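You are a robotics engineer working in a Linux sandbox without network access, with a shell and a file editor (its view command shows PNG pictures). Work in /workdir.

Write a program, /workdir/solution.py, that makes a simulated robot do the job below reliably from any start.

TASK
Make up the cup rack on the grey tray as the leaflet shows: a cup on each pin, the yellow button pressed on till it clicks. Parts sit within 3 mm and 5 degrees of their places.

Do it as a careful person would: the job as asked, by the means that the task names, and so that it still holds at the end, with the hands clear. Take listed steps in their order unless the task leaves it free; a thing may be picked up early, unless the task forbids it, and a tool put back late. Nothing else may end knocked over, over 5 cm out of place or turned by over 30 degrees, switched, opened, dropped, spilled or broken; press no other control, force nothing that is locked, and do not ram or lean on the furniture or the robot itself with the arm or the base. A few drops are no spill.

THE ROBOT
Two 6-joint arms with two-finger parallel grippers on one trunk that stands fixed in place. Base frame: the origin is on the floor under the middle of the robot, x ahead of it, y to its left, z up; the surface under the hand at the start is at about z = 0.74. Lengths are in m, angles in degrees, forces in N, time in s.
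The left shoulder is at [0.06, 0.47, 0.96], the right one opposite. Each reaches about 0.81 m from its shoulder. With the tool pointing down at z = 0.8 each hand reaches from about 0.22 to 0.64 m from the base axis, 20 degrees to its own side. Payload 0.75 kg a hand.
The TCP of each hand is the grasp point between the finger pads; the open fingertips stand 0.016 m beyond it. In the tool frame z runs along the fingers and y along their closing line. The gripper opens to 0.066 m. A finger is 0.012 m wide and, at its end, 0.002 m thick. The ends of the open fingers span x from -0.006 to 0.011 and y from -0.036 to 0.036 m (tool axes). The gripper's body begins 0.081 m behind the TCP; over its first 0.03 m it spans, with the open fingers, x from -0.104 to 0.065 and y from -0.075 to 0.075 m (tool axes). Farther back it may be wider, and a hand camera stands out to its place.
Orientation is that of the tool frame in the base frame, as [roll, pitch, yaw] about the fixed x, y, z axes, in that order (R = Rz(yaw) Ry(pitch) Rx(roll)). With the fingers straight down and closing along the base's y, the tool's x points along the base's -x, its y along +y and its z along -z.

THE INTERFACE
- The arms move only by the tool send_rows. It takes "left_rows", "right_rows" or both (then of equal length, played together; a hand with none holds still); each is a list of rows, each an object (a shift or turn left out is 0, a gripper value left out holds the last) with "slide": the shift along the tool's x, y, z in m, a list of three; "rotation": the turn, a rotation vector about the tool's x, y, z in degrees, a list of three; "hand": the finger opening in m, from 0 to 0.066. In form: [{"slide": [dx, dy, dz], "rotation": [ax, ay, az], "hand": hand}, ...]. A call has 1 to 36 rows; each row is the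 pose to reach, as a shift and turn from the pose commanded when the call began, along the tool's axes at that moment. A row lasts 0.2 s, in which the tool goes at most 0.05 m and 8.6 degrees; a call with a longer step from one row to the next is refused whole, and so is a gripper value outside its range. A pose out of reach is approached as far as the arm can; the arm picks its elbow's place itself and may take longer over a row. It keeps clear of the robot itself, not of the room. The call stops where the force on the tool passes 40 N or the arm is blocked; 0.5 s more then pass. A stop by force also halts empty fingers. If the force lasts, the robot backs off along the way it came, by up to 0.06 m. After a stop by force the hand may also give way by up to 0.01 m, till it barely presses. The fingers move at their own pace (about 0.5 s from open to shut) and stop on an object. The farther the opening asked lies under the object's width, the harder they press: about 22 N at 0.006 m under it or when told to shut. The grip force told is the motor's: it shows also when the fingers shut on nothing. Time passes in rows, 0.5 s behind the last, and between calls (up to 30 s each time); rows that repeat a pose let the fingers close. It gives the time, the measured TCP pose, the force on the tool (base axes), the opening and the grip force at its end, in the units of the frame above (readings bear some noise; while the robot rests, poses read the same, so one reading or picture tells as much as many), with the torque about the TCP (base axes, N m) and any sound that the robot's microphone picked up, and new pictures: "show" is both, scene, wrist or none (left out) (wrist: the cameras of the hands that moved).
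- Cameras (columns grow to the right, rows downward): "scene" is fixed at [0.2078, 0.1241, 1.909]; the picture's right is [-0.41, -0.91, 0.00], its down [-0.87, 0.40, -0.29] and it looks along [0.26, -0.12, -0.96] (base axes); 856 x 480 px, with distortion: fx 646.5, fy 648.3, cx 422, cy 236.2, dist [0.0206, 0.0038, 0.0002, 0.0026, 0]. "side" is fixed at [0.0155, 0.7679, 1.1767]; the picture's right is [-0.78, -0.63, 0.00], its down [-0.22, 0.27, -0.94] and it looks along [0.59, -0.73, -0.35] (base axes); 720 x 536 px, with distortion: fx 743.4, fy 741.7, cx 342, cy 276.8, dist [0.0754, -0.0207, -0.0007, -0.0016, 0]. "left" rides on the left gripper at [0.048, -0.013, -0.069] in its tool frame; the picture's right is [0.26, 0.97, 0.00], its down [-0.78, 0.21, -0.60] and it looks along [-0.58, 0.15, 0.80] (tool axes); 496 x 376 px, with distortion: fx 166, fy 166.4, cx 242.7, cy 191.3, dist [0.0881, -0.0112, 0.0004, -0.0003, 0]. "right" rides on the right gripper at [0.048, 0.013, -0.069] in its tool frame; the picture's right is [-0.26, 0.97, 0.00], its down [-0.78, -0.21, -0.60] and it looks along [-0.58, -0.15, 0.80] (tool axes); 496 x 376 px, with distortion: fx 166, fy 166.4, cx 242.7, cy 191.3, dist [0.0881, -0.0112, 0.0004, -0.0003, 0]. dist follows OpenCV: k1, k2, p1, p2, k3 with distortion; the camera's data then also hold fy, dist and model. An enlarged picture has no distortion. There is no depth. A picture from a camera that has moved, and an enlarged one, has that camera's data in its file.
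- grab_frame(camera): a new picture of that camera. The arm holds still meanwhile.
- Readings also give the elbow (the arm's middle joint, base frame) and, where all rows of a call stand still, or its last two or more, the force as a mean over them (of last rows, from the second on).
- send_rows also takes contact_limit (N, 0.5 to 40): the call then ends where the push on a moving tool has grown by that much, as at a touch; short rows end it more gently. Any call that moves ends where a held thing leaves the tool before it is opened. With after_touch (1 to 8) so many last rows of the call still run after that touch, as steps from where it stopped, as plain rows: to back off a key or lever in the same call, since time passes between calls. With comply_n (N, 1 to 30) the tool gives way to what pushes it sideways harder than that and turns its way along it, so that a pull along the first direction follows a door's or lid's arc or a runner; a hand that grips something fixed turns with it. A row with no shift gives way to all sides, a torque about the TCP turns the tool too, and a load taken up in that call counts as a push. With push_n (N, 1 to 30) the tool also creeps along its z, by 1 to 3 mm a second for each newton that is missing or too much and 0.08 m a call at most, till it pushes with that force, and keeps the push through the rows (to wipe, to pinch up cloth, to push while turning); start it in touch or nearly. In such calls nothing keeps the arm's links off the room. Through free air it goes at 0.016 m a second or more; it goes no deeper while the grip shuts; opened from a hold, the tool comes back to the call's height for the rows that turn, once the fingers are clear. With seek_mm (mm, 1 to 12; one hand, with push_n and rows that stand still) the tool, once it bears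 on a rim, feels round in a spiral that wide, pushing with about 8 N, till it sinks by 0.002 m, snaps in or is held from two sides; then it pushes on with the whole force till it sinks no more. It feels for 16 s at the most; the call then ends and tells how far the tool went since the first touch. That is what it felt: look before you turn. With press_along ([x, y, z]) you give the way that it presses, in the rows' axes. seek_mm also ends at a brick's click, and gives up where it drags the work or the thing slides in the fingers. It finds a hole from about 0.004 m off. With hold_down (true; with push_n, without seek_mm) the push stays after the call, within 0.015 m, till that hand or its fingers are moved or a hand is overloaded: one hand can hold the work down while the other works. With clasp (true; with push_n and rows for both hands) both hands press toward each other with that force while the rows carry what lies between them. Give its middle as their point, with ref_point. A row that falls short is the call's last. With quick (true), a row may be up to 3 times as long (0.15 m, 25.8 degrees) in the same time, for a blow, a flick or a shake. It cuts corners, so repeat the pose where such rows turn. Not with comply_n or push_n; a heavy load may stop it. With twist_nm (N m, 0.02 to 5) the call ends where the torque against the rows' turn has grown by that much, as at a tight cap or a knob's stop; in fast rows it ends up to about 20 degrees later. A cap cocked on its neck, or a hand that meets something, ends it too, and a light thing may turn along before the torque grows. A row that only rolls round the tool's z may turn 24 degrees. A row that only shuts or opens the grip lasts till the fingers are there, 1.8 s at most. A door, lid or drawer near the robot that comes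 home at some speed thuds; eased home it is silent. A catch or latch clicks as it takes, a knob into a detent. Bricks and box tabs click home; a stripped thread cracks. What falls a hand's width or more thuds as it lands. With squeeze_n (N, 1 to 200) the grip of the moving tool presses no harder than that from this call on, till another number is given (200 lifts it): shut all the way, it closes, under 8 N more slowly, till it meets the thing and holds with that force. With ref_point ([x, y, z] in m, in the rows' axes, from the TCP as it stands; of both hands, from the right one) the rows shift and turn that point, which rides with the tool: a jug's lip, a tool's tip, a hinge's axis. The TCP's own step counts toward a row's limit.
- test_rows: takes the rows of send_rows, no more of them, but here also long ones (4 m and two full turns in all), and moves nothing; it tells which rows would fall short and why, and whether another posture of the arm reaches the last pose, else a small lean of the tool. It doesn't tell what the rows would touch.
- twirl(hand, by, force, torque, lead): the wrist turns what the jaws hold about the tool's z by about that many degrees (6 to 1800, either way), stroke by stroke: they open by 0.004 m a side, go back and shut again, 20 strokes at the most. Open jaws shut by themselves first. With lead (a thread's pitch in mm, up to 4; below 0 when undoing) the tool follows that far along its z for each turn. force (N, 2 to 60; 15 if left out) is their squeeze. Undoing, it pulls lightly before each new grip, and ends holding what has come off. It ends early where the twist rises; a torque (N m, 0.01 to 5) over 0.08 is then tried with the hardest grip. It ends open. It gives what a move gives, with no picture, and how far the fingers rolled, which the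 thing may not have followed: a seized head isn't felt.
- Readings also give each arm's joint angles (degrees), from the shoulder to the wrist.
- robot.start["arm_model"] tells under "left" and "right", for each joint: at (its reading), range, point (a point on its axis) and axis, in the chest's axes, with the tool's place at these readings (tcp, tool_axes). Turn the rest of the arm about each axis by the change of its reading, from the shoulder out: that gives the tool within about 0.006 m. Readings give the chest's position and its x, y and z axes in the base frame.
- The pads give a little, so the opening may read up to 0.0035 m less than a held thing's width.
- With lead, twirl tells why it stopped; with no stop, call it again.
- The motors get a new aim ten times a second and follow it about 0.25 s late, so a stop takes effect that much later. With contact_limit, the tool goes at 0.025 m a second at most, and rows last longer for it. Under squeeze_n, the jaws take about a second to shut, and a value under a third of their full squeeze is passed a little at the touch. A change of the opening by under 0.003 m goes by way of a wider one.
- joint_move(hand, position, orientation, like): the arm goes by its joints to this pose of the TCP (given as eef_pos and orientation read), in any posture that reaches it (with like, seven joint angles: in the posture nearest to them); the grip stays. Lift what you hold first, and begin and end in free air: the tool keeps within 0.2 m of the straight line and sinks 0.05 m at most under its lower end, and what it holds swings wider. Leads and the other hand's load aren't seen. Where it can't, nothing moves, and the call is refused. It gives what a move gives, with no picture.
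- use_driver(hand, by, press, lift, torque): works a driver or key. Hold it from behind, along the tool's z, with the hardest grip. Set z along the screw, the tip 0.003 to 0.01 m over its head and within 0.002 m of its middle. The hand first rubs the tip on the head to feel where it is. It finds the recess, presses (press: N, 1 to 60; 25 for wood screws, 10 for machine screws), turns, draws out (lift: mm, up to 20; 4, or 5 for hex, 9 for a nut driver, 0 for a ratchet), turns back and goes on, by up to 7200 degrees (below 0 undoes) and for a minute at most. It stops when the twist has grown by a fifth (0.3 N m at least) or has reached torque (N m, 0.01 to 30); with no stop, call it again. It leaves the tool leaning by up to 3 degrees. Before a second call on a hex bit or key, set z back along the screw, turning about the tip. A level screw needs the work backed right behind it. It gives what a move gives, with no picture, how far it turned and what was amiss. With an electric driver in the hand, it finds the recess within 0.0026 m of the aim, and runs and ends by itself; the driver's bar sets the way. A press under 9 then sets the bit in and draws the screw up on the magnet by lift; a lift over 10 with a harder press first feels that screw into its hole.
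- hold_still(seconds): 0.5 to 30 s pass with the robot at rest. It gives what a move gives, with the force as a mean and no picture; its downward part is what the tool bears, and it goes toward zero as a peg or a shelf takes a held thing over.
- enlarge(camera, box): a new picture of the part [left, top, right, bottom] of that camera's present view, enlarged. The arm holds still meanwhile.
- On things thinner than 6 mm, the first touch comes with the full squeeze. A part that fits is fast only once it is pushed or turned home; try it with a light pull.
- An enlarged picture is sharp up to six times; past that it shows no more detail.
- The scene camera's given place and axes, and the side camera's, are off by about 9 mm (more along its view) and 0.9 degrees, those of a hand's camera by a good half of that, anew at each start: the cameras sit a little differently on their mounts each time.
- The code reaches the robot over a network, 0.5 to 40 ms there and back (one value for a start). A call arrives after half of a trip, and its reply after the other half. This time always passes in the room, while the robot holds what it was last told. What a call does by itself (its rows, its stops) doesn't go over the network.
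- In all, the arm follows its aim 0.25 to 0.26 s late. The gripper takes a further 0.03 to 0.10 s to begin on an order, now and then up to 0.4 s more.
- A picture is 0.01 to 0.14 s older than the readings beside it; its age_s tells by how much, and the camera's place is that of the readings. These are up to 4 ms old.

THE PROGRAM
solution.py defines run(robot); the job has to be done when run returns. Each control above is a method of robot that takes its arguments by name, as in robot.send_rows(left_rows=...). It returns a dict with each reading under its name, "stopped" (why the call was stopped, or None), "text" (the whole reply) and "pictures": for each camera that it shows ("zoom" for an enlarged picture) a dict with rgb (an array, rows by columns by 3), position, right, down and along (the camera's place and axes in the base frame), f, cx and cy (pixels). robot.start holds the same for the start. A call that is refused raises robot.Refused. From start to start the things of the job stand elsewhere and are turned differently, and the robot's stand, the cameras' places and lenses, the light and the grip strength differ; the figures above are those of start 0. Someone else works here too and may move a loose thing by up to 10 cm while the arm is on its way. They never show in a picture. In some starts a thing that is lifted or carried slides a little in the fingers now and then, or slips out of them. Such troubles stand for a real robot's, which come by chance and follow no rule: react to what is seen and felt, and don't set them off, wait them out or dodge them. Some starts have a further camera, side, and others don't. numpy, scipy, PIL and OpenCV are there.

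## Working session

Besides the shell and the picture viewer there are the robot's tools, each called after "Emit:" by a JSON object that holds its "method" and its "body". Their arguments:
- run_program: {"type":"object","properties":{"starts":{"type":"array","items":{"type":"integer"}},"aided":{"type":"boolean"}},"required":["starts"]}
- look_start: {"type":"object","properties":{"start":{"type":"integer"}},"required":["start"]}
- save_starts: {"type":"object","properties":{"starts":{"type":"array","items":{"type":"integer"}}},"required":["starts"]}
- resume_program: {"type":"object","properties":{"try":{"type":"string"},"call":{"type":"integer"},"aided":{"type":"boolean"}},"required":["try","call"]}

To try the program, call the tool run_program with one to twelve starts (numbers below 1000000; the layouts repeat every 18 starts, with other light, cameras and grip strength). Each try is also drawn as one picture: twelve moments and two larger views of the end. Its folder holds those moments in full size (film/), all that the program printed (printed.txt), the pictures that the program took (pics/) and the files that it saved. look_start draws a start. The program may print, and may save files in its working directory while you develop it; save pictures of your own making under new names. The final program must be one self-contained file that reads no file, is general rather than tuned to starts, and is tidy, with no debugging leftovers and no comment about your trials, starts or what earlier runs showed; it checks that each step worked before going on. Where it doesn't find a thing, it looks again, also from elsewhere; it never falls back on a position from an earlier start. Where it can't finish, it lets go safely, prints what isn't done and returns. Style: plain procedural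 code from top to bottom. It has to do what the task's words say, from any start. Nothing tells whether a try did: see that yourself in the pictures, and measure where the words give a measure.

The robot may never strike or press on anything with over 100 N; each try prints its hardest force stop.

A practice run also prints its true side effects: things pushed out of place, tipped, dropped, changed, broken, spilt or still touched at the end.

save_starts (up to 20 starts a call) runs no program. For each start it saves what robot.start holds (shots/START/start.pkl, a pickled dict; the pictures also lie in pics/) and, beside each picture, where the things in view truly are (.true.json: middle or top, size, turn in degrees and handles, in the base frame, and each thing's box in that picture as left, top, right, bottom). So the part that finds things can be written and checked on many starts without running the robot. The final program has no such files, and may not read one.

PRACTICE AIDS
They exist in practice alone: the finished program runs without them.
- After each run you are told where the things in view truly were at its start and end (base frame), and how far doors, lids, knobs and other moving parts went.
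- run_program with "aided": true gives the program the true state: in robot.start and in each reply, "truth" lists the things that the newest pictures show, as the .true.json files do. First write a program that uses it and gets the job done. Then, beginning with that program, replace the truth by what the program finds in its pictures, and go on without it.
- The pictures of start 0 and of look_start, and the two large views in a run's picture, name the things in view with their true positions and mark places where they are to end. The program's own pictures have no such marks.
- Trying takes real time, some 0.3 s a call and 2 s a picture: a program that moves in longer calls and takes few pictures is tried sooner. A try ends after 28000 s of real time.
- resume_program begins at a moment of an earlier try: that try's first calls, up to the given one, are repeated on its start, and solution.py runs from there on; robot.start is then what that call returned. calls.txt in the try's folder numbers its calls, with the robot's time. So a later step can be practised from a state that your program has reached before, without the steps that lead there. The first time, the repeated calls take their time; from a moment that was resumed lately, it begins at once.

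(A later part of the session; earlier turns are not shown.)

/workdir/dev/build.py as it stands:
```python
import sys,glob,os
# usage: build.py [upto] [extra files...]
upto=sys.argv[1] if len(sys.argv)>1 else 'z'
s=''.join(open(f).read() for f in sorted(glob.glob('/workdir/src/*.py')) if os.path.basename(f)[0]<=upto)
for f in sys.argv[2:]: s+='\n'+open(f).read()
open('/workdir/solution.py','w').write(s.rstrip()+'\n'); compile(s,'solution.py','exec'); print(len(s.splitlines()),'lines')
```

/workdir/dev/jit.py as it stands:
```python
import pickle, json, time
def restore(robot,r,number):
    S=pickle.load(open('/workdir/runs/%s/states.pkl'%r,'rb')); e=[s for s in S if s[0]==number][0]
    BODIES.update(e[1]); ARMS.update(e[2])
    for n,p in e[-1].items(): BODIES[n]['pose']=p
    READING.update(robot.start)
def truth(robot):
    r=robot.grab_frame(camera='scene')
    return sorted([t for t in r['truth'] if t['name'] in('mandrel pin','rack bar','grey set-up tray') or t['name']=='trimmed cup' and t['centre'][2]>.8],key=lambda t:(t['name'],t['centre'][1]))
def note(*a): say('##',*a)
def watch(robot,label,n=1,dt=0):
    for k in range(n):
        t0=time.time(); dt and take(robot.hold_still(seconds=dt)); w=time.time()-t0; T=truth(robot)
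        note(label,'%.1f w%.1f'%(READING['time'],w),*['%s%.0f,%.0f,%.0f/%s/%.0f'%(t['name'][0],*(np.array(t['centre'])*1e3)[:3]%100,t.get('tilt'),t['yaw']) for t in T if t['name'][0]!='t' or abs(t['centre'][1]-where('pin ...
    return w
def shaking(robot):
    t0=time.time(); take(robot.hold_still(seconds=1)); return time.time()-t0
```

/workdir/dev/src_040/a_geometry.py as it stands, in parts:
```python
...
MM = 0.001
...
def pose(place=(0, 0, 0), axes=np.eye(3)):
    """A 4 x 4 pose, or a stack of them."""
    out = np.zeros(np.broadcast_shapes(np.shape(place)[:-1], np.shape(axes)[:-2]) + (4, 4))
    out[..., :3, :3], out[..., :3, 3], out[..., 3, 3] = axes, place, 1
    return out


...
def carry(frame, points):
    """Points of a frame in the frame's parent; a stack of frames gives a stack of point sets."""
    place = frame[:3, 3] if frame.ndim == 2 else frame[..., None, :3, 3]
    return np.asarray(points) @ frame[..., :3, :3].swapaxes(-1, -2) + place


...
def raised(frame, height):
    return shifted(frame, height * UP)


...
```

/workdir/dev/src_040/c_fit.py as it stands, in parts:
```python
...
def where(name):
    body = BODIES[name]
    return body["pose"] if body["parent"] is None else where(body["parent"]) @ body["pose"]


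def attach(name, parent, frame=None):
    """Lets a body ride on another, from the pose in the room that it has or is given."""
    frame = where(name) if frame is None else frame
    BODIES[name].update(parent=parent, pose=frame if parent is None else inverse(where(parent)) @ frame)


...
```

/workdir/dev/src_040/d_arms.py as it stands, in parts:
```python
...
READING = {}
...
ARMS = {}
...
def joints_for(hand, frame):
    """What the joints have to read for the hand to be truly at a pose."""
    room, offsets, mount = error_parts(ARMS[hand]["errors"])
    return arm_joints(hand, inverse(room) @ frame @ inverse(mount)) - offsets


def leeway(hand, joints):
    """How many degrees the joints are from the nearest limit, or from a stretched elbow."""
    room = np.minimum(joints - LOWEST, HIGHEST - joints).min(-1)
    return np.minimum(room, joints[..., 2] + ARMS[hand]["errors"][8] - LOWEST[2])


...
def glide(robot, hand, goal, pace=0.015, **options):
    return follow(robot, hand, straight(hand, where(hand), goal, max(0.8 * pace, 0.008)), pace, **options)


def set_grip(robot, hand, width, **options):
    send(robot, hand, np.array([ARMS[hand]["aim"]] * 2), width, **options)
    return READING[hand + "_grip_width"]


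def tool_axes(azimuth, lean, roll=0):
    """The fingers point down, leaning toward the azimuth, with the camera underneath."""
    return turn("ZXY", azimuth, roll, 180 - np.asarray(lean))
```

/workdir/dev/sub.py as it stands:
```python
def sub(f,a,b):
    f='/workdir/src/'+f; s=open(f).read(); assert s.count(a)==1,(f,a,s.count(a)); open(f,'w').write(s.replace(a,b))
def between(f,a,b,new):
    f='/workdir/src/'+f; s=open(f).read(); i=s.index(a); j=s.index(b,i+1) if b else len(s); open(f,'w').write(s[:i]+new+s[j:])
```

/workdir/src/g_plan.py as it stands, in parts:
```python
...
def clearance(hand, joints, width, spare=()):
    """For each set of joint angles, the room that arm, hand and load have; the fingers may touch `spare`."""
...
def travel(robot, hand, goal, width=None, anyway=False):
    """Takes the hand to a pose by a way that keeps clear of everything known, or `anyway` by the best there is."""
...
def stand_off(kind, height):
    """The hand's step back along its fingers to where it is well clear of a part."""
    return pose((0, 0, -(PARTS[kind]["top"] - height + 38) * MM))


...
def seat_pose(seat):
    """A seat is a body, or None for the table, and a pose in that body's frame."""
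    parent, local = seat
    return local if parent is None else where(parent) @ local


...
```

```bash
cd /workdir; cat src/g_plan.py; cat dev/e2.py
```

```text
# ---------------------------------------------------------------- keeping clear, and choosing grips

def skin(solids, spacing):
    """Points all over the faces of some solids."""
    points = []
    for part in solids:
        for triangle in part["corners"][ConvexHull(part["corners"]).simplices]:
            count = int(2 * length(triangle - np.roll(triangle, 1, 0)).max() / spacing) + 1
            mix = [(a, b, count - a - b) for a in range(count + 1) for b in range(count + 1 - a)]
            points.append(np.array(mix) / count @ triangle)
    points = np.vstack([part["corners"] for part in solids] + points)
    return points[np.unique(np.round(points / spacing), axis=0, return_index=True)[1]]


SKINS = {kind: skin(SHAPES[kind]["solids"], (14 if kind in (*HANDS, "forearm") else 8) * MM)
         for kind in ("left", "right", "forearm", "finger+", "finger-", "bar", "pin", "cup", "button")}


def gap(points, spare=(), reach=0.05):
    """For each set of points, how far it is from the nearest standing thing."""
    flat = points.reshape(-1, 3).astype(np.float32)
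    least = np.minimum(4 * (flat[:, 2] - TABLE), reach)
    low = np.flatnonzero(flat[:, 2] < TABLE + 0.33)
    x, y, z = flat[low].T.copy()
    for name in standing():
        if name in spare:
            continue
        frame, solids = where(name), SHAPES[BODIES[name]["kind"]]["solids"]
        corners = carry(frame, np.vstack([part["corners"] for part in solids]))
        start, end = corners.min(0) - reach, corners.max(0) + reach
        near = low[(z < end[2]) & (x > start[0]) & (x < end[0]) & (y > start[1]) & (y < end[1])]
        local = carry(inverse(frame), flat[near])
        for part in solids if len(near) else ():
            least[near] = np.minimum(least[near], (local @ part["planes"][:, :3].T + part["planes"][:, 3]).max(1))
    return least.reshape(points.shape[:-1]).min(-1)


def clearance(hand, joints, width, spare=()):
    """For each set of joint angles, the room that arm, hand and load have; the fingers may touch `spare`."""
    frames = true_pose(hand, joints)
    forearms = frames @ pose(-HAND_LENGTH * UP, turn("ZY", -joints[..., 5], -joints[..., 4]))
    near = [SKINS["finger+"] + (0, width / 2, 0), SKINS["finger-"] - (0, width / 2, 0)]
    load = ARMS[hand]["holds"]
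    if load and load not in spare:
        near.append(carry(BODIES[load]["pose"], SKINS[BODIES[load]["kind"]]))
    body = np.minimum(gap(carry(frames, SKINS[hand])), gap(carry(forearms, SKINS["forearm"])))
    return np.minimum(gap(carry(frames, np.vstack(near)), spare), np.maximum(body - 5 * MM, 0.4 * body))


def leg_costs(hand, starts, ends, width, count):
    """What straight moves of the joints cost, by their length and by how near they come to things."""
    joints = np.linspace(starts, ends, count)
    frames = true_pose(hand, joints.reshape(-1, 6)).reshape(count, -1, 4, 4)
    room = clearance(hand, joints.reshape(-1, 6), width).reshape(count, -1)
    load = ARMS[hand]["holds"]
    lowest = (frames @ BODIES[load]["pose"] if load else frames)[..., 2, 3]
    toll = 1 + 12 * np.clip(1 - room / 0.045, 0, 2) ** 2 + 3 * np.clip((TABLE + 0.13 - lowest) / 0.05, 0, 1)
    steps = length(np.diff(frames[..., :3, 3], axis=0)) + 0.001 * np.abs(ends - starts).max(-1) / count
    least = np.minimum(np.minimum(room[0], room[-1]) - 2 * MM, 8 * MM)
    return (steps * (toll[1:] + toll[:-1]) / 2).sum(0) + 100 * (room.min(0) < least) + 100 * (room[-1] < -2 * MM)


def ways_out(hand, joints, width):
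    """The cheapest few stops above and behind a pose, with what it costs to get there."""
    frame = true_pose(hand, joints)
    inward = unit((SHOULDER[hand] - frame[:3, 3]) * (1, 1, 0))
    shifts = [up * UP + back * inward + side * np.cross(UP, inward) for up in (0, 0.035, 0.075, 0.115, 0.16, 0.2)
              for back, side in ((0, 0), (0.03, 0), (0.07, 0), (0.13, 0), (0.06, 0.06), (0.06, -0.06))]
    stops = joints_for(hand, shifted(frame, np.array(shifts)))
    stops = np.vstack([joints, stops[leeway(hand, stops) > 0]])
    return stops, leg_costs(hand, np.broadcast_to(joints, stops.shape), stops, width, 9)


def travel(robot, hand, goal, width=None, anyway=False):
    """Takes the hand to a pose by a way that keeps clear of everything known, or `anyway` by the best there is."""
    if not ARMS[hand]["aim known"]:
        renew_aim(robot, hand)
    opening = READING[hand + "_grip_width"] if width is None else max(width, READING[hand + "_grip_width"])
    start, end = ARMS[hand]["joints"], joints_for(hand, goal)
    (outs, out_costs), (ins, in_costs) = ways_out(hand, start, opening), ways_out(hand, end, opening)
    first, second = np.indices((len(outs), len(ins))).reshape(2, -1)
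    known = out_costs[first] + in_costs[second]
    places = [true_pose(hand, stops)[:, :3, 3] for stops in (outs, ins)]
    span = length(places[0][first] - places[1][second])
    lower = np.minimum(places[0][first, 2], places[1][second, 2])
    levels = TABLE + np.arange(0, 0.37, 0.04)
    tried = np.unique(np.argsort(known + span + 500 * np.clip(levels[:, None] - lower, 0, None))[:, :4])
    costs = known[tried] + leg_costs(hand, outs[first[tried]], ins[second[tried]], opening, 24)
    best = tried[costs.argmin()]
    if costs.min() > 100 and not anyway:
        return False
    return follow(robot, hand, [outs[first[best]], ins[second[best]], end], width=width)


def park(robot, hand):
    side = np.sign(SHOULDER[hand][1])
    goal = pose(SHOULDER[hand] + (0.09, 0.3 * side, 0.11), tool_axes(73 * side, 10))
    return length(where(hand)[:3, 3] - goal[:3, 3]) < 0.05 or any(travel(robot, hand, goal, None, True) for _ in range(3))


# For each kind of part, in the leaflet's order and in mm: its width and height, the heights at which it
# may be held (the best first), the opening to come with, how far out the pads meet its axis, how far it is
# lifted before it is carried off, how deep it goes into its seat and how well it has to be centred for
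# that; in N what the hand bears while it carries the part and once that rests in its seat; and the tilt
# of its axis when it lies on its side.
FIGURES = ("width", "top", "holds", "opening", "pad", "lift", "depth", "within", "weight", "rests", "lies")
PARTS = {"bar": dict(zip(FIGURES, (40, 18, (10,), 56, 15, 32, 22, 1.5, 6.5, 5, 90))),
         "button": dict(zip(FIGURES, (26, 16, (10, 6), 46, 13, 40, 9, 0.7, 0, 0, 90))),
         "pin": dict(zip(FIGURES, (16, 143, (88, 100, 112, 122), 36, 9, 50, 17, 0.6, 0.6, -1, 95.6))),
         "cup": dict(zip(FIGURES, (40, 88, (56, 76, 37), 58, 9, 40, 85, 1.0, 0.3, -2, 92)))}
SETBACKS = Counter()


def pad(kind):
    """The point between the fingers that is brought to a part's axis."""
    return pose(np.array([3.4, 0, PARTS[kind]["pad"]]) * MM)


def grip_pose(kind, axes, height):
    """The hand's pose in the frame of a part."""
    return pose(height * MM * UP, axes) @ inverse(pad(kind))


def stand_off(kind, height):
    """The hand's step back along its fingers to where it is well clear of a part."""
    return pose((0, 0, -(PARTS[kind]["top"] - height + 38) * MM))


def reach_costs(hand, frames):
    joints = joints_for(hand, frames)
    room = leeway(hand, joints)
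    costs = 3 * np.exp(-room / 4) + 6 * np.clip(-room, 0, None) + np.clip(np.abs(joints[..., 3]) - 30, 0, None) / 40
    return np.where(room > -1.8, costs, np.inf)


def station_costs(hand, kind, frames, height, rise, spare, most=6):
    """What it costs to have the hand at each pose, with the way in along the fingers and the way up."""
    ways = np.stack([frames, frames @ stand_off(kind, height), raised(frames, rise)])
    costs = reach_costs(hand, ways).max(0)
    order = np.argsort(costs)
    chosen = order[np.isfinite(costs[order])][:most]
    out = np.full(len(frames), np.inf)
    if len(chosen):
        ways = np.concatenate([ways, [frames @ twist(untwist(stand_off(kind, height)) / 2)]])[:, chosen]
        room = clearance(hand, joints_for(hand, ways).reshape(-1, 6), PARTS[kind]["opening"] * MM, spare)
        room = room.reshape(4, -1).min(0)
        squeeze = 6 * np.exp(-room / (5 * MM)) + 10 * np.clip(1 - room / (2 * MM), 0, None)
        out[chosen] = np.where(room > -0.5 * MM, costs[chosen] + squeeze, np.inf)
    return out


def facing(grip):
    """The direction, in a part's frame, in which a grip points across the part's axis."""
    return heading(grip[:3, 2] - 0.3 * grip[:3, 0])


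def round_station(hand, name, frame, rise, grip):
    """The best turn of a grip about a round part's axis for holding the part at a pose, with its cost."""
    kind = BODIES[name]["kind"]
    offsets = np.r_[0, np.outer((3, 7, 12, 17, 23, 30, 37, 45, 53, 61, 70, 80), (1, -1)).ravel()]
    easiest = 0.1 * unit((frame[:3, 3] - SHOULDER[hand]) * (1, 1, 0)) - UP * (20 < tilt(frame) < 160)
    grips = pose(axes=turn("z", heading(easiest @ frame[:3, :3]) - facing(grip) + offsets)) @ grip
    before = dict(BODIES[name])
    attach(name, None, frame)
    costs = station_costs(hand, kind, frame @ grips, (grip @ pad(kind))[2, 3] / MM, rise, [name], len(offsets))
    BODIES[name].update(before)
    costs += np.abs(offsets) / 100
    return costs.min(), grips[costs.argmin()]


def take_station(hand, name, origin, lean, height):
    """The best grip for taking a round part, with its cost. In a tight spot the button may be taken a little askew."""
    kind, best = BODIES[name]["kind"], (np.inf, None)
    for roll in (0, 4, -4, 8, -8) if kind == "button" else (0,):
        if best[0] > 2 + abs(roll) / 4:
            grip = grip_pose(kind, tool_axes(0, lean, roll), height)
            cost, grip = round_station(hand, name, origin, PARTS[kind]["lift"] * MM, grip)
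            best = min(best, (cost + abs(roll) / 4, grip), key=itemgetter(0))
    return best


def round_options(kind, ends):
    """The leans of the fingers against a part's axis that suit both its poses, and the heights; the easiest first.

    At a lean below zero the camera is on the other side of the fingers. That serves for fallen parts.
    """
    tilts, options = np.array([tilt(frame) for frame in ends]), []
    for lean in (5, 12, 20, 27, 33, 37, 41, 44, 47, 51, *range(55, 180, 6)):
        slants = np.abs(lean - tilts)
        cost = (np.abs(slants - 20) / 50 + np.clip(slants - 33, 0, None) / 8).sum()
        for sign in (1, -1) if tilts.max() > 20 else (1,):
            options += [(cost + 0.4 * rank + (sign < 0), sign * lean, height, tuple(slants))
                        for rank, height in enumerate(PARTS[kind]["holds"]) if slants.max() < 56]
    return sorted(options)


def seat_pose(seat):
    """A seat is a body, or None for the table, and a pose in that body's frame."""
    parent, local = seat
    return local if parent is None else where(parent) @ local


def depth_of(kind, seat):
    """How far a part goes down into or onto a seat."""
    return PARTS[kind]["depth"] * MM if seat[0] else 0


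def in_range(hand, frame, slant):
    return length((frame[:3, 3] - SHOULDER[hand])[:2]) < 0.61 + 0.21 * np.sin(np.radians(slant))


def plan_round(name, origin, seats, tolls=None):
    """The cheapest way for one hand to take a round part from a pose to one of some seats, which may each cost a toll."""
    kind, best = BODIES[name]["kind"], {"cost": np.inf}
    goals = sorted(zip(tolls or [0] * len(seats), map(seat_pose, seats), seats), key=itemgetter(0))
    for base, lean, height, slants in round_options(kind, (origin, goals[0][1])) if goals else ():
        grip = grip_pose(kind, tool_axes(0, lean), height)
        for hand in HANDS:
            cost = base + SETBACKS[name, hand] + 2 * SETBACKS[name, hand, lean]
            near = [goal for goal in goals if in_range(hand, goal[1], slants[1]) and cost + goal[0] < best["cost"] - 0.3]
            if not near or not in_range(hand, origin, slants[0]):
                continue
            take_cost, take_grip = take_station(hand, name, origin, lean, height)
            for toll, frame, seat in near:
                if cost + take_cost + toll < best["cost"] - 0.2:
                    put_cost, hold = round_station(hand, name, frame, depth_of(kind, seat) + 20 * MM, grip)
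                    if cost + take_cost + toll + put_cost < best["cost"]:
                        best = {"cost": cost + take_cost + toll + put_cost, "hand": hand, "name": name, "seat": seat,
                                "height": height, "lean": lean, "grip": take_grip, "hold": hold}
    return best


# At long reach the bar is as much as a shoulder can raise. So the hand may close on it a little
# askew, and it tips the bar onto its near edge, which brings the arm in, before it takes the weight.

SIDES, LEANS = (values.ravel() for values in np.meshgrid((90, -90), (10, 20, 28, 35, 40, 45)))
SKEWS, ROLLS = (values.ravel() for values in np.meshgrid((-4, 0, 4), np.arange(-12, 13, 4)))
TIPS = np.arange(-36, 37, 6)
BAR_HOLDS = grip_pose("bar", tool_axes(SIDES, LEANS), 10)
BAR_GRIPS = pose(10 * MM * UP, turn("zy", SKEWS, ROLLS)) @ pose(-10 * MM * UP) @ BAR_HOLDS[:, None]
BAR_EDGES = np.sign(TIPS)[:, None] * (20 * MM, 0, 0)
BAR_TIPS = pose(BAR_EDGES, turn("y", TIPS)) @ pose(-BAR_EDGES)
HOLD_COSTS = np.abs(LEANS - 20) / 25 + np.clip(LEANS - 35, 0, None) / 5
GRIP_COSTS = SKEWS ** 2 / 16 + ROLLS ** 2 / 50
TIP_COSTS = TIPS ** 2 / 900


def strain_costs(hand, frames):
    """What it costs to bear the bar at each pose, by its moment and the arm's about the shoulder."""
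    elbow, wrist, tool = arm_chain(hand, joints_for(hand, frames))
    moment = sum(weight * length((point - SHOULDER[hand])[..., :2])
                 for weight, point in ((8.5, elbow), (7.9, wrist), (11, tool[..., :3, 3])))
    return reach_costs(hand, frames) + np.exp((moment - 13.1) / 0.35)


def rough_bar_costs(hand, origins, goal):
    """For each origin and hold, what carrying the bar would cost with nothing in the way."""
    origins = origins[..., None, None, :, :]
    return (HOLD_COSTS + strain_costs(hand, raised(goal, 0.035) @ BAR_HOLDS)
            + (GRIP_COSTS + reach_costs(hand, origins @ BAR_GRIPS)).min(-1)
            + (TIP_COSTS + strain_costs(hand, origins @ BAR_TIPS @ BAR_HOLDS[:, None])).min(-1))


def bar_station(hand, frame, grips, rise, most=8):
    before = dict(BODIES["bar"])
    attach("bar", None, frame)
    costs = station_costs(hand, "bar", frame @ grips, 10, rise, ["bar"], most)
    BODIES["bar"].update(before)
    return costs


def plan_bar(origin, goal):
    """The cheapest way for one hand to carry the bar from one pose to another."""
    best = {"cost": np.inf}
    options = [(cost + SETBACKS["bar", hand, LEANS[k]], hand, k)
               for hand in HANDS for k, cost in enumerate(rough_bar_costs(hand, origin, goal))]
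    for cost, hand, k in sorted(options)[:6]:
        if cost >= best["cost"]:
            break
        hold, tipped = BAR_HOLDS[k], origin @ BAR_TIPS @ BAR_HOLDS[k]
        room = clearance(hand, joints_for(hand, tipped), 0.04, ["bar"])
        tips = np.where(room > 2 * MM, TIP_COSTS + strain_costs(hand, tipped) + 6 * np.exp(-room / (5 * MM)), np.inf)
< truncated lines 283-417 >
...47, 51, *range(55, 180, 6)):
        slants = np.abs(lean - tilts)
        cost = (np.abs(slants - 20) / 50 + np.clip(slants - 33, 0, None) / 8).sum()
        for sign in (1, -1) if tilts.max() > 20 else (1,):
            options += [(cost + 0.4 * rank + (sign < 0), sign * lean, height, tuple(slants))
                        for rank, height in enumerate(PARTS[kind]["holds"]) if slants.max() < 56]
    return sorted(options)


def plan_round(name, origin, goal, rise, limit):
    """The cheapest way, below a limit, for one hand to take a round part from one pose to another."""
    kind = BODIES[name]["kind"]
    best = {"cost": limit}
    for base, lean, height, slants in round_options(kind, (origin, goal)):
        grip = grip_pose(kind, tool_axes(0, lean), height)
        for hand in HANDS:
            cost = base + SETBACKS[name, hand] + 2 * SETBACKS[name, hand, lean]
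            spans = length(np.array([origin[:2, 3], goal[:2, 3]]) - SHOULDER[hand][:2])
            if cost > best["cost"] - 0.3 or (spans > 0.61 + 0.21 * np.sin(np.radians(slants))).any():
                continue
            put_cost, hold = round_station(hand, name, goal, rise, grip)
            if cost + put_cost < best["cost"]:
                take_cost, take_grip = round_station(hand, name, origin, PARTS[kind]["lift"] * MM, grip)
                if cost + put_cost + take_cost < best["cost"]:
                    best = {"cost": cost + put_cost + take_cost, "hand": hand, "name": name, "height": height,
                            "lean": lean, "grip": take_grip, "hold": hold}
    return best if "hand" in best else {"cost": np.inf}


''')
sub('g_plan.py','"lean": LEANS[k], "turn": 0, "hold": hold','"lean": LEANS[k], "hold": hold')
# ---- handling
import re
f='/workdir/src/h_handle.py'; s=open(f).read()
s=s.replace('over_seat(hand, seat, yaw, ','over_seat(hand, seat, ').replace('(robot, hand, seat, yaw)','(robot, hand, seat)')
open(f,'w').write(s)
between('h_handle.py','def upright_like','def holding','')
between('h_handle.py','def over_seat(','def height_over','''def over_seat(hand, seat, height):
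    """The hand's pose that has its load at a height over a seat."""
    return raised(seat_pose(seat), height) @ inverse(BODIES[ARMS[hand]["holds"]]["pose"])


''')
sub('h_handle.py','''    bar = BODIES[name]["kind"] == "bar"
    views = hand_views(robot, hand, None if bar else corners_of(name))
    matches = sight(hand, views, name, slack((give, give, 0), (0, 0, 0.4 * give * bar)))
''','''    views = hand_views(robot, hand, None if name == "bar" else corners_of(name))
    matches = sight(hand, views, name, looseness(name, give))
''')
sub('h_handle.py','''    attach(name, BODIES[name]["parent"], upright_like(where(name), heading(where(name)[:3, 0]) * (kind == "bar")))
''','')
between('h_handle.py','def put(','def move_part','''def spin_for(hand, seat, planned):
    """Chooses, for the way in which a round part really lies in the hand, from which side to set it down."""
    name = ARMS[hand]["holds"]
    held = inverse(BODIES[name]["pose"])
    cost, grip = round_station(hand, name, seat_pose(seat), depth_of(BODIES[name]["kind"], seat) + 20 * MM, held)
    if not np.isfinite(cost):
        grip = pose(axes=turn("z", facing(planned) - facing(held))) @ held
    BODIES[name]["pose"] = inverse(grip)


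def put(robot, hand, seat, planned):
    """Carries the held part to a seat and sets it there, still held; tells whether that worked."""
    kind = BODIES[ARMS[hand]["holds"]]["kind"]
    for _ in range(4):
        if not holding(hand, kind):
            break
        see_load(hand, hand_views(robot, hand))
        if kind in ROUND:
            spin_for(hand, seat, planned)
        if travel(robot, hand, over_seat(hand, seat, depth_of(kind, seat) + 24 * MM)):
            return lower(robot, hand, seat)
    return False


def is_seated(robot, hand, name, seat):
    """Looks whether a part that was let go lies as it should; if not, it counts as loose where it is."""
    if not seat[0]:
        see_part(robot, hand, name, 3)
        return True
    views = hand_views(robot, hand, None if name == "bar" else corners_of(name))
    matches = sight(hand, views, name, slack((1.5, 1.5, 4), (1, 1, 0.5)))
    if name in matches and matches[name][1] > 0.5 and off_seat(name, seat) > 4 * MM:
        attach(name, None)
        return False
    attach(name, seat[0], seat_pose(seat))
    return True


''')
sub('h_handle.py','put(robot, plan, seat, plan["turn"])','put(robot, hand, seat, plan["hold"])')
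sub('h_handle.py','put(robot, plan, home, 0)','put(robot, hand, home, plan["grip"])')
sub('h_handle.py','''    if BODIES[name]["kind"] == "pin":
        plumb''','''    if BODIES[name]["kind"] == "pin" and seat[0]:
        plumb''')
# ---- survey
sub('i_survey.py','''def seats(kind):''','''def laid(kind, place, azimuth, angle):
    """A round part's pose on the table, with its middle over a place and its axis tilted toward an azimuth."""
    frame = pose(place, turn("ZY", azimuth, angle)) @ pose(-PARTS[kind]["top"] / 2 * MM * UP)
    return raised(frame, TABLE - carry(frame, SKINS[kind])[:, 2].min())


def changed_places(view):
    """Where on the table the scene differs from the last one in which no part was missing or fallen."""
    change = cv2.GaussianBlur(length(view["image"] - LAST_SEEN["image"]), (0, 0), 1)
    flat = from_above({**view, "image": (change > 20).astype(np.float32)}, 15 * MM)
    amount = cv2.GaussianBlur(flat["image"] * flat["valid"], (0, 0), 8)
    peaks = np.argwhere((amount > 0.1) & (amount == cv2.dilate(amount, np.ones((33, 33)))))
    return [GRID[peak] for peak in sorted(map(tuple, peaks), key=lambda peak: -amount[peak])[:6]]


def settle(name, eye):
    """Moves a part on its side along the line of sight, and tips it, till it rests on the table or on other things."""
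    kind, middle = BODIES[name]["kind"], middle_of(name)
    angles, heights = (values.ravel() for values in np.meshgrid(PARTS[kind]["lies"] + np.arange(-36, 37, 3),
                                                               np.arange(10, 70, 1.5) * MM))
    ray = eye - middle[:3, 3]
    frames = pose(middle[:3, 3] + (TABLE + heights - middle[2, 3])[:, None] * ray / ray[2],
                  turn("ZY", heading(middle[:3, 2]), angles)) @ pose(-PARTS[kind]["top"] / 2 * MM * UP)
    free = gap(carry(frames, SKINS[kind][::2]), [name], 0.005) > -3 * MM
    costs = np.where(free, heights / MM + 0.2 * np.abs(angles - tilt(middle)), np.inf)
    attach(name, None, frames[costs.argmin()] if free.any() else NOWHERE)


def try_pose(view, name, frame, thorough):
    """Fits a lost part from a rough pose; gives how well it matches there, and the pose."""
    attach(name, None, frame)
    if thorough:
        locate([view], [name], {name: looseness(name, 7)}, 0.9, 3, 4000)
        if 20 < tilt(where(name)) < 160:
            settle(name, where(view["camera"])[:3, 3])
        elif gap(corners_of(name, raised(where(name), 2 * MM))[None], [name])[0] < -4 * MM:
            return 0, NOWHERE
    shown, share = fit([view], [name], {name: looseness(name, 2 if thorough else 5)}, (6, 4, 3, 2, 1.5, 1.5))[0][name]
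    return share * min(shown / (PARTS[BODIES[name]["kind"]]["top"] + 20), 1), where(name)


def find_fallen(robot, view):
    """Seeks the lost round parts, in any attitude, at the places where the scene has changed."""
    names = [name for name in missing() if BODIES[name]["kind"] in ROUND and not BODIES[name]["parent"]]
    closer = [(place, zoomed(robot, "scene", view, place[None], 3.5, 3.5)) for place in changed_places(view) if names]
    for name in names:
        kind, rough = BODIES[name]["kind"], []
        attitudes = [(azimuth, PARTS[kind]["lies"]) for azimuth in range(0, 360, 15)] + [(0, 0), (0, 180)] * (kind != "pin")
        for place, close in closer:
            for attitude in attitudes:
                attach(name, None, laid(kind, place, *attitude))
                spread = slack_about(name, pose(place), slack((20, 20, 0), (0, 0, 6 * (attitude[1] % 180 > 0))))
                rough += [(*try_pose(close, name, seed, False), close) for seed in search(close, [name], name, spread, 1, 1500)]
        rough.sort(key=lambda entry: -entry[0])
        fine = [try_pose(close, name, frame, True) for _, frame, close in rough[:6]]
        attach(name, None, max(fine + [(0.55, NOWHERE)], key=itemgetter(0))[1])


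def seats(kind):''')
sub('i_survey.py','''CELL = 2.5 * MM
''','''CELL = 2.5 * MM
LAST_SEEN = {}
''')
sub('i_survey.py','''    if ("above", height) not in view:
        pixels''','''    if ("above", height) not in view:
        pixels''')
sub('i_survey.py','''{name: slack((2, 2, 0), (rides, rides, 0.7))}''','''{name: looseness(name, 2) + slack(0, (rides, rides, 0))}''')
sub('i_survey.py','''            attach(name, None, NOWHERE)
    find_lost(view)
''','''            attach(name, None, NOWHERE)
    if LAST_SEEN:
        find_fallen(robot, view)
    find_lost(view)
''')
sub('i_survey.py','''        if missing():
            look_with_hand(robot, hand, swing)
''','''        if missing():
            look_with_hand(robot, hand, swing)
    if not LAST_SEEN or not missing() and not any(map(fallen, standing())):
        LAST_SEEN["image"] = view["image"]
''')
sub('i_survey.py','''def sitter(seat):''','''def sockets():
    return [("block", pose(np.r_[socket, 13] * MM)) for socket in SOCKETS]


def sitter(seat):''')
sub('i_survey.py','''seats(kind) + [("block", pose(np.r_[socket, 13] * MM)) for socket in SOCKETS if kind == "pin"]:''','''seats(kind) + sockets() * (kind == "pin"):''')
sub('i_survey.py','''    for number, socket in enumerate(SOCKETS, 1):
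        add_body(f"pin {number}", "pin", pose(np.r_[socket, 13] * MM), "block")''','''    for number, (parent, frame) in enumerate(sockets(), 1):
        add_body(f"pin {number}", "pin", frame, parent)''')
# ---- job
between('j_job.py','def empty_seats','def plan_clearing','''RELAY_COST = 5


def table_spots(name):
    """Free places on the table, between the two arms, as seats; the roomiest near the middle come first."""
    spots = np.array([(x, y, TABLE) for x in np.arange(0.27, 0.48, 0.04) for y in np.arange(-0.2, 0.21, 0.04)])
    room = gap(spots[:, None] + np.outer((0.015, 0.06), UP), [name], 0.06)
    order = np.argsort(length(spots - (0.35, 0, TABLE)) - 5 * room)
    return [(None, pose(spot)) for spot in spots[order[room[order] > 0.04]]]


def plan_to(name, seats, origin=None, limit=np.inf):
    """The cheapest way to take a round part, from where it is or from another pose, to one of some seats."""
    best = {"cost": np.inf}
    for seat in seats:
        plan = plan_round(name, where(name) if origin is None else origin, seat_pose(seat),
                          depth_of(BODIES[name]["kind"], seat) + 20 * MM, min(limit, best["cost"]))
        best = dict(plan, seat=seat) if "hand" in plan else best
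    return best


def cheapest(plans):
    return min([{"cost": np.inf}, *plans], key=itemgetter("cost"))


def plan_righting(name):
    """The move that stands a fallen part up, or else one that lays it so that the next move can."""
    kind, spots = BODIES[name]["kind"], table_spots(name)
    goals = spots[::3]
    if kind == "pin":
        goals = [seat for seat in seats(kind) * (undone()[0] == kind) + sockets() if not lost(seat[0]) and not sitter(seat)]
    best = plan_to(name, goals)
    relays = [laid(kind, frame[:3, 3], azimuth, PARTS[kind]["lies"])
              for _, frame in spots[:9:4] for azimuth in range(0, 360, 30)]
    for relay in relays if best["cost"] > 12 else ():
        if gap(corners_of(name, raised(relay, 0.01))[None], [name])[0] > 0.02:
            plan = plan_to(name, [(None, relay)], None, best["cost"] - RELAY_COST - 4)
            if "hand" in plan:
                cost = plan["cost"] + RELAY_COST
                best = cheapest([best, dict(plan, cost=cost + plan_to(name, goals, relay, best["cost"] - cost)["cost"])])
    return best


''')
between('j_job.py','def plan_clearing','def mount_bar','''def plan_clearing():
    """A move to a free place for a cup that would be hard to get at behind the full rack, if there is one."""
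    add_body("full rack", "full rack", pose(), "tray")
    cups = [name for name in named("cup") if not lost(name) and not fallen(name) and not BODIES[name]["parent"]]
    hard = [name for name in cups if plan_to(name, [(None, where(name))])["cost"] > 8 and SETBACKS[name] < 2]
    del BODIES["full rack"]
    return cheapest(plan_to(name, table_spots(name)[:3]) for name in hard)


def plan_next(kind):
    """The move that fills the outermost empty seat; where no hand reaches both ends, the first half of it."""
    order = seats(kind)
    if kind == "pin" and not any(map(sitter, order)):
        best = plan_clearing()
        if "hand" in best:
            SETBACKS[best["name"]] += 1
            return best
    first = next(number for number, seat in enumerate(order) if not sitter(seat))
    goal, later = order[first], order[first + 1:]
    loose = [name for name in named(kind) if not lost(name) and not fallen(name) and name not in map(sitter, order)]
    passing = [sitter(seat) for seat in later if kind == "pin" and sitter(seat)]
    best = cheapest(plan_to(name, [goal]) for name in loose + passing)
    if best["cost"] < RELAY_COST + 2 or not loose:
        return best
    relays = [seat for seat in later[::-1] if not sitter(seat)][:2] if kind == "pin" else table_spots(loose[0])[:4]
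    for relay in relays:
        onward = plan_to(loose[0], [goal], seat_pose(relay))["cost"] + RELAY_COST
        for name in loose:
            plan = plan_to(name, [relay], None, best["cost"] - onward) if onward < best["cost"] else {}
            best = dict(plan, cost=plan["cost"] + onward) if "hand" in plan else best
    return best


''')
between('j_job.py','''RELAY_COST = 5


def run''',None,'''def next_step(robot):
    """Does the next thing that is due, with fallen parts first where they are in reach; tells whether it worked."""
    kind = undone()[0]
    if lost("tray"):
        return False
    plan = cheapest(plan_righting(name) for name in standing() if fallen(name))
    if plan["cost"] < 20:
        return try_plan(robot, plan)
    if kind == "bar":
        return not lost("bar") and mount_bar(robot)
    return try_plan(robot, cheapest([plan, plan_next(kind)]))


def run(robot):
    set_up_arms(robot)
    set_up_things(robot)
    look_from_above(robot)
    for hand in HANDS:
        any(look_with_hand(robot, hand, swing) for swing in (-42, -20, -60, 0))
    failures = 0
    for _ in range(60):
        survey(robot)
        if not undone() or failures > 6:
            break
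        failures = 0 if next_step(robot) else failures + 1
    for hand in HANDS:
        park(robot, hand)
    for kind in undone():
        print(f"Not done: {len(named(kind)) - sum(bool(sitter(seat)) for seat in seats(kind))} x {kind} not in place.")
''')
```

```bash
cd /workdir; cat > dev/e5.py <<'E'
def run(robot):
    restore(robot,'046_start222',174); hand='left'; seat=('pin 4',pose((0,0,58*MM))); name='cup 5'; arm=ARMS[hand]
    set_grip(robot,hand,55*MM,squeeze_n=200)
    arm.update(holds=None,bears=0); attach(name,'pin 4',seat_pose(seat))
    glide(robot,hand,where(hand)@stand_off('cup',56),0.012)
    watch(robot,'open',1,1)
    bar=where('bar'); P=carry(bar,(0,0,18*MM))+(-0.013,0.035,0)
    G=pose(P,tool_axes(-20,48))@pose((-0.0034,0,-0.016))
    note('room',clearance(hand,joints_for(hand,raised(G,0.003))[None],0,['bar']),leeway(hand,joints_for(hand,G)))
    note(travel(robot,hand,G@pose((0,0,-0.05)),0,True)); watch(robot,'near',1,1)
    glide(robot,hand,raised(G,0.006),0.015)
    for push in (10,20,30):
        arm['bears']=-push; glide(robot,hand,raised(G,-0.003),0.005,free=False); note(READING['left_wrist_force'],where(hand)[:3,3]*1e3-G[:3,3]*1e3); watch(robot,'press %d'%push,3,1)
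    arm['bears']=0; glide(robot,hand,raised(G,0.0),0.005,free=False); glide(robot,hand,G@pose((0,0,-0.05))); watch(robot,'off',2,1)
E
python3 dev/build.py z dev/jit.py dev/e5.py dev/harness.py
```

```text
2121 lines
```

Emit:
{"method": "resume_program", "body": {"try": "046_start222", "call": 574, "aided": true}}

```text
start 222: the program ran to its end; ended at 807 s after 35 calls; force stops 1, the hardest at 40 N; side effects: none; picture: runs/054_start222/film.png
truly, at the start (base frame, m): rack bar middle [0.668, -0.135, 0.749], turned -96.0 degrees; mandrel pin middle [0.533, -0.407, 0.824], turned -62.0 degrees; trimmed cup middle [0.365, -0.056, 0.784], turned 116.0 degrees; mandrel pin middle [0.586, -0.379, 0.824], turned -62.0 degrees; trimmed cup middle [0.46, 0.304, 0.784], turned -116.0 degrees; mandrel pin middle [0.639, -0.351, 0.824], turned -62.0 degrees; trimmed cup middle [0.474, 0.202, 0.784], turned -106.0 degrees; mandrel pin middle [0.587, -0.446, 0.824], turned -62.0 degrees; trimmed cup middle [0.561, 0.235, 0.784], turned -85.0 degrees; mandrel pin middle [0.64, -0.418, 0.824], turned -62.0 degrees; trimmed cup middle [0.343, 0.07, 0.784], turned 67.0 degrees; lot button middle [0.439, -0.327, 0.748], turned 140.0 degrees; grey set-up tray middle [0.538, -0.09, 0.761], turned -90.0 degrees; pin block middle [0.6, -0.405, 0.755], turned -62.0 degrees
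truly, at the end (base frame, m): rack bar middle [0.537, -0.092, 0.769], turned -90.0 degrees; mandrel pin middle [0.537, -0.232, 0.832], turned -46.0 degrees; trimmed cup middle [0.536, -0.163, 0.863], turned 140.0 degrees; mandrel pin middle [0.537, -0.092, 0.832], turned -67.0 degrees; trimmed cup middle [0.46, 0.304, 0.784], turned -116.0 degrees; mandrel pin middle [0.537, -0.022, 0.832], turned -63.0 degrees; trimmed cup middle [0.538, -0.092, 0.863], turned -110.0 degrees; mandrel pin middle [0.537, -0.162, 0.832], turned -55.0 degrees; trimmed cup middle [0.536, 0.048, 0.863], turned -118.0 degrees; mandrel pin middle [0.537, 0.048, 0.832], turned -31.0 degrees; trimmed cup middle [0.536, -0.231, 0.863], turned 32.0 degrees; lot button middle [0.492, 0.014, 0.766], turned -165.0 degrees; grey set-up tray middle [0.538, -0.091, 0.761], turned -90.0 degrees; leaflet middle [0.838, 0.039, 0.873], turned -86.0 degrees; pin block middle [0.6, -0.405, 0.755], turned -62.0 degrees
```

```bash
cd /workdir; cut -c1-200 runs/054_start222/trace.txt | head -50
```

```text
[0 c1 4s]     send_rows l {'squeeze_n': 200, 'n': 2} t766 [536.8  56.8 886.8] F [-5.1, 4.5, -2.4] w55.2 0.0   
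[0 c2 6s]     send_rows l {'n': 10} t768 [509.3  77.7 947.3] F [12.9, -9.8, -0.9] w55.2 0.1   
[0 c2 6s]       err [-3.8 -0.  -2.1] dq [-0.7 -1.8  5.3 -6.2  2.6  0.2] q [-40.  33.  66.  -3.  55.   2.] way [ 1 -1  1 -1  1 -1]
[0 c3 7s]     hold_still r {'seconds': 1} t770 [ 138.3 -778.1 1076.5] F [-0.1, -1.5, -0.4] w54.7 0.0   
[0 c4 9s] ## open 769.8 w1.3 g38,10,61/0/-90 m37,69,32/0/-46 m37,39,32/0/-55 m37,9,32/0/-69 m37,79,32/0/-64 m37,49,32/0/-30 r37,9,69/0/-90 t36,49,63/0/-118
[0 c4 9s] ## room [0.] 5.5411961049250635
[0 c5 13s]     send_rows l {'n': 20} t775 [485.3 -30.3 822.3] F [-5.9, 9.5, 3.8] w0.0 26.1   
[0 c5 13s]       err [-1.3 -0.2  0. ] dq [-1.6 -0.4  0.4 -0.3  2.8 -0.6] q [-58.  51.  67.  55.  34. -76.] way [ 1  1 -1  1 -1 -1]
[0 c5 13s] << travel (True, 'left')
[0 c5 13s] ## True
[0 c6 15s]     hold_still r {'seconds': 1} t776 [ 138.1 -778.1 1076.6] F [0.4, -1.7, 0.0] w54.7 0.1   
[0 c7 16s] ## near 776.1 w1.4 g38,10,61/0/-90 m37,69,32/0/-46 m37,39,32/0/-55 m37,9,32/0/-69 m37,79,32/0/-64 m37,49,32/0/-30 r37,9,69/0/-90 t36,49,63/0/-118
[0 c8 18s]     send_rows l {'n': 5} t778 [519.9 -42.9 793.2] F [-9.5, 13.4, 4.1] w0.0 25.0   
[0 c8 18s]       err [-1.2  1.  -1.1] dq [-0.8 -1.8  5.7  4.9 -0.3 -3.1] q [-55.  61.  53.  49.  35. -67.] way [ 1  1 -1 -1  1  1]
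[0 c9 26s]     send_rows l {'n': 11} t780 [524.8 -46.8 793. ] F [-5.1, 5.9, 18.6] w0.0 25.5   
[0 c9 26s]       err [ 3.6 -2.8  7.7] dq [  0.7  -0.  -11.6  -1.    2.5   3.9] q [-55.  62.  51.  49.  35. -68.] way [ 1  1 -1  1 -1 -1]
[0 c9 26s] ## [-5.1, 5.9, 18.6] [ 3.6 -2.8  4.7]
[0 c10 31s]     hold_still r {'seconds': 1} t782 [ 138.  -778.  1076.8] F [0.5, -1.5, -0.3] w54.7 0.0   
[0 c11 33s] ## press 10 782.0 w4.4 g38,10,61/0/-90 m37,69,32/0/-46 m37,39,32/0/-55 m37,9,32/0/-69 m37,79,32/0/-64 m37,49,32/0/-30 r37,9,69/0/-90 t36,49,63/0/-118
[0 c12 37s]     hold_still r {'seconds': 1} t784 [ 138.  -778.  1076.8] F [-0.2, -1.2, 0.5] w54.7 0.2   
[0 c13 39s] ## press 10 783.6 w4.5 g38,10,61/0/-90 m37,69,32/0/-46 m37,39,32/0/-55 m37,9,32/0/-69 m37,79,32/0/-64 m37,49,32/0/-30 r37,9,69/0/-90 t36,49,63/0/-118
[0 c14 42s]     hold_still r {'seconds': 1} t785 [ 138.  -778.  1076.8] F [-0.3, -0.8, 0.0] w54.7 0.0   
[0 c15 44s] ## press 10 785.2 w3.4 g38,10,61/0/-90 m37,69,32/0/-46 m37,39,32/0/-55 m37,9,32/0/-69 m37,79,32/0/-64 m37,49,32/0/-30 r37,9,69/0/-90 t36,49,63/0/-118
[0 c16 48s]     send_rows l {'n': 5} t787 [525.5 -45.7 792.6] F [6.6, -10.6, 33.7] w0.0 25.8   
[0 c16 48s]       err [ 4.3 -1.8  7.3] dq [  0.6   0.7 -11.1   6.2   4.5  -0.7] q [-55.  63.  51.  50.  35. -68.] way [-1  1  1  1 -1 -1]
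[0 c16 48s] ## [6.6, -10.6, 33.7] [ 4.3 -1.8  4.3]
[0 c17 53s]     hold_still r {'seconds': 1} t788 [ 138.  -778.  1076.9] F [-0.8, -1.8, -0.4] w54.7 0.0   
[0 c18 54s] ## press 20 788.3 w4.3 g38,10,61/0/-90 m37,69,32/0/-46 m37,39,32/0/-55 m37,9,32/0/-69 m37,79,32/0/-64 m37,49,32/0/-30 r37,9,69/0/-90 t36,49,63/0/-118
[0 c19 59s]     hold_still r {'seconds': 1} t790 [ 138.  -778.  1076.9] F [-0.6, -0.5, 0.0] w54.7 0.1   
[0 c20 61s] ## press 20 789.9 w4.7 g38,10,61/0/-90 m37,69,32/0/-46 m37,39,32/0/-55 m37,9,32/0/-69 m37,79,32/0/-64 m37,49,32/0/-30 r37,9,69/0/-90 t36,49,63/0/-118
[0 c21 65s]     hold_still r {'seconds': 1} t791 [ 137.9 -778.  1076.9] F [0.3, -1.2, 0.2] w54.7 0.1   
[0 c22 67s] ## press 20 791.4 w4.2 g38,10,61/0/-90 m37,69,32/0/-46 m37,39,32/0/-55 m37,9,32/0/-69 m37,79,32/0/-64 m37,49,32/0/-30 r37,9,69/0/-90 t36,49,63/0/-118
[0 c23 71s]     send_rows l {'n': 11} t793 [526.6 -44.3 792.9] F [-2.1, 3.7, 2.0] w0.0 0.0 stopped in row 3 (left hand): the force on the tool passed its limit at 40 N (the readings are from after the
[0 c23 71s]       err [ 5.4 -0.3  7.6] dq [  2.5  -0.5 -10.4   1.6   4.5   2.6] q [-55.  62.  51.  49.  35. -68.] way [0 1 0 0 0 0]
[0 c23 71s] ## [-2.1, 3.7, 2.0] [ 5.4 -0.3  4.6]
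[0 c24 74s]     hold_still r {'seconds': 1} t794 [ 137.9 -778.  1076.9] F [-0.2, -0.3, 0.3] w54.7 0.1   
[0 c25 76s] ## press 30 794.1 w3.8 g38,10,61/0/-90 m37,69,32/0/-46 m37,39,32/0/-55 m37,9,32/0/-69 m38,79,32/0/-64 m37,49,32/0/-30 r37,9,69/0/-90 t36,49,63/0/-118
[0 c26 79s]     hold_still r {'seconds': 1} t796 [ 137.8 -778.  1077.1] F [-0.5, -1.0, 0.3] w54.7 0.1   
[0 c27 81s] ## press 30 795.7 w3.1 g38,10,61/0/-90 m37,69,32/0/-46 m37,39,32/0/-55 m37,9,32/0/-69 m38,79,32/0/-64 m37,49,32/0/-30 r37,9,69/0/-90 t36,49,63/0/-118
[0 c28 82s]     hold_still r {'seconds': 1} t797 [ 137.8 -778.  1077.1] F [-0.4, -1.1, -0.1] w54.7 0.0   
[0 c29 84s] ## press 30 797.2 w1.0 g38,10,61/0/-90 m37,69,32/0/-46 m37,39,32/0/-55 m37,9,32/0/-69 m38,79,32/0/-64 m37,49,32/0/-30 r37,9,69/0/-90 t36,49,63/0/-118
[0 c30 88s]     send_rows l {'n': 8} t799 [539.7 -66.7 911.3] F [10.2, -11.8, -4.6] w0.0 0.2   
[0 c30 88s]       err [ 17.6 -23.  123.2] dq [  2.8 -91.7   7.1  79.9 -44.6 -45.1] q [-55.  53.  53.  57.  31. -72.] way [-1 -1  1 -1 -1  1]
[0 c31 94s]     send_rows l {'n': 19} t804 [493.3 -55.1 939.4] F [-1.5, 4.5, 1.8] w0.0 0.1   
[0 c31 94s]       err [  5.5 -24.7 117.5] dq [ -5.3 -95.3  13.7  96.3 -41.7 -64.1] q [-58.  42.  68.  64.  30. -82.] way [-1  1  1 -1  1 -1]
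[0 c32 96s]     hold_still r {'seconds': 1} t805 [ 137.9 -778.  1077.1] F [-0.1, -0.3, 0.1] w54.7 0.1   
[0 c33 97s] ## off 805.3 w1.3 g38,9,61/0/-90 m37,68,32/0/-46 m37,38,32/0/-55 m37,8,32/0/-67 m37,78,32/0/-63 m37,48,32/0/-31 r37,8,69/0/-90 t36,48,63/0/-118
[0 c34 99s]     hold_still r {'seconds': 1} t807 [ 137.9 -778.  1077.1] F [-0.6, -0.3, -0.1] w54.7 0.1   
[0 c35 100s] ## off 806.9 w1.2 g38,9,61/0/-90 m37,68,32/0/-46 m37,38,32/0/-55 m37,8,32/0/-67 m37,78,32/0/-63 m37,48,32/0/-31 r37,8,69/0/-90 t36,48,63/0/-118
```

```bash
cd /workdir; cat dev/e3.py | head -30; grep -v '##' runs/049_start222/trace.txt | head -8 | cut -c1-200
```

```text
from sub import *
between('g_plan.py','def plan_round(','# At long reach','''def seat_pose(seat):
    """A seat is a body, or None for the table, and a pose in that body's frame."""
    parent, local = seat
    return local if parent is None else where(parent) @ local


def depth_of(kind, seat):
    """How far a part goes down into or onto a seat."""
    return PARTS[kind]["depth"] * MM if seat[0] else 0


def in_range(hand, frame, slant):
    return length((frame[:3, 3] - SHOULDER[hand])[:2]) < 0.61 + 0.21 * np.sin(np.radians(slant))


def plan_round(name, origin, seats, tolls=None):
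    """The cheapest way for one hand to take a round part from a pose to one of some seats, which may each cost a toll."""
    kind, best = BODIES[name]["kind"], {"cost": np.inf}
    goals = sorted(zip(tolls or [0] * len(seats), map(seat_pose, seats), seats), key=itemgetter(0))
    for base, lean, height, slants in round_options(kind, (origin, goals[0][1])) if goals else ():
        grip = grip_pose(kind, tool_axes(0, lean), height)
        for hand in HANDS:
            cost = base + SETBACKS[name, hand] + 2 * SETBACKS[name, hand, lean]
            near = [goal for goal in goals if in_range(hand, goal[1], slants[1]) and cost + goal[0] < best["cost"] - 0.3]
            if not near or not in_range(hand, origin, slants[0]):
                continue
            take_cost, take_grip = round_station(hand, name, origin, PARTS[kind]["lift"] * MM, grip)
            for toll, frame, seat in near:
                if cost + take_cost + toll < best["cost"] - 0.2:
[0 c1 3s]     send_rows l {'squeeze_n': 1, 'n': 2} t765 [536.5  57.4 885.5] F [-1.7, 1.2, -0.5] w41.9 3.4   
[0 c2 6s]     send_rows l {'n': 4} t766 [536.2  58.5 883.2] F [14.3, -11.4, -1.6] w41.9 3.2   
[0 c2 6s]       err [-1.1  0.6 -1.3] dq [ 0.3  0.5  0.4 -2.4  3.2  1.6] q [-40.  44.  60.  -2.  50.   3.] way [ 1 -1  1  1 -1  1]
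[0 c4 14s]     send_rows l {'squeeze_n': 200, 'n': 2} t769 [537.1  59.8 883. ] F [-3.2, 2.6, -0.2] w55.0 0.0   
[0 c5 19s]     hold_still r {'seconds': 1} t770 [ 138.2 -778.1 1076.5] F [0.5, -1.9, 0.0] w54.7 0.0   
[0 c7 30s]     send_rows l {'n': 9} t773 [512.2  83.6 943.6] F [11.3, -10.2, -1.1] w55.0 0.0   
[0 c7 30s]       err [-2.3  1.5 -1.8] dq [ 0.5 -2.7  6.8 -2.9  0.1  3.2] q [-40.  33.  68.  -3.  54.   3.] way [ 1 -1  1  1  1  1]
[0 c8 36s]     hold_still r {'seconds': 1} t774 [ 138.2 -778.1 1076.6] F [0.9, -1.5, 0.5] w54.7 0.0   
```

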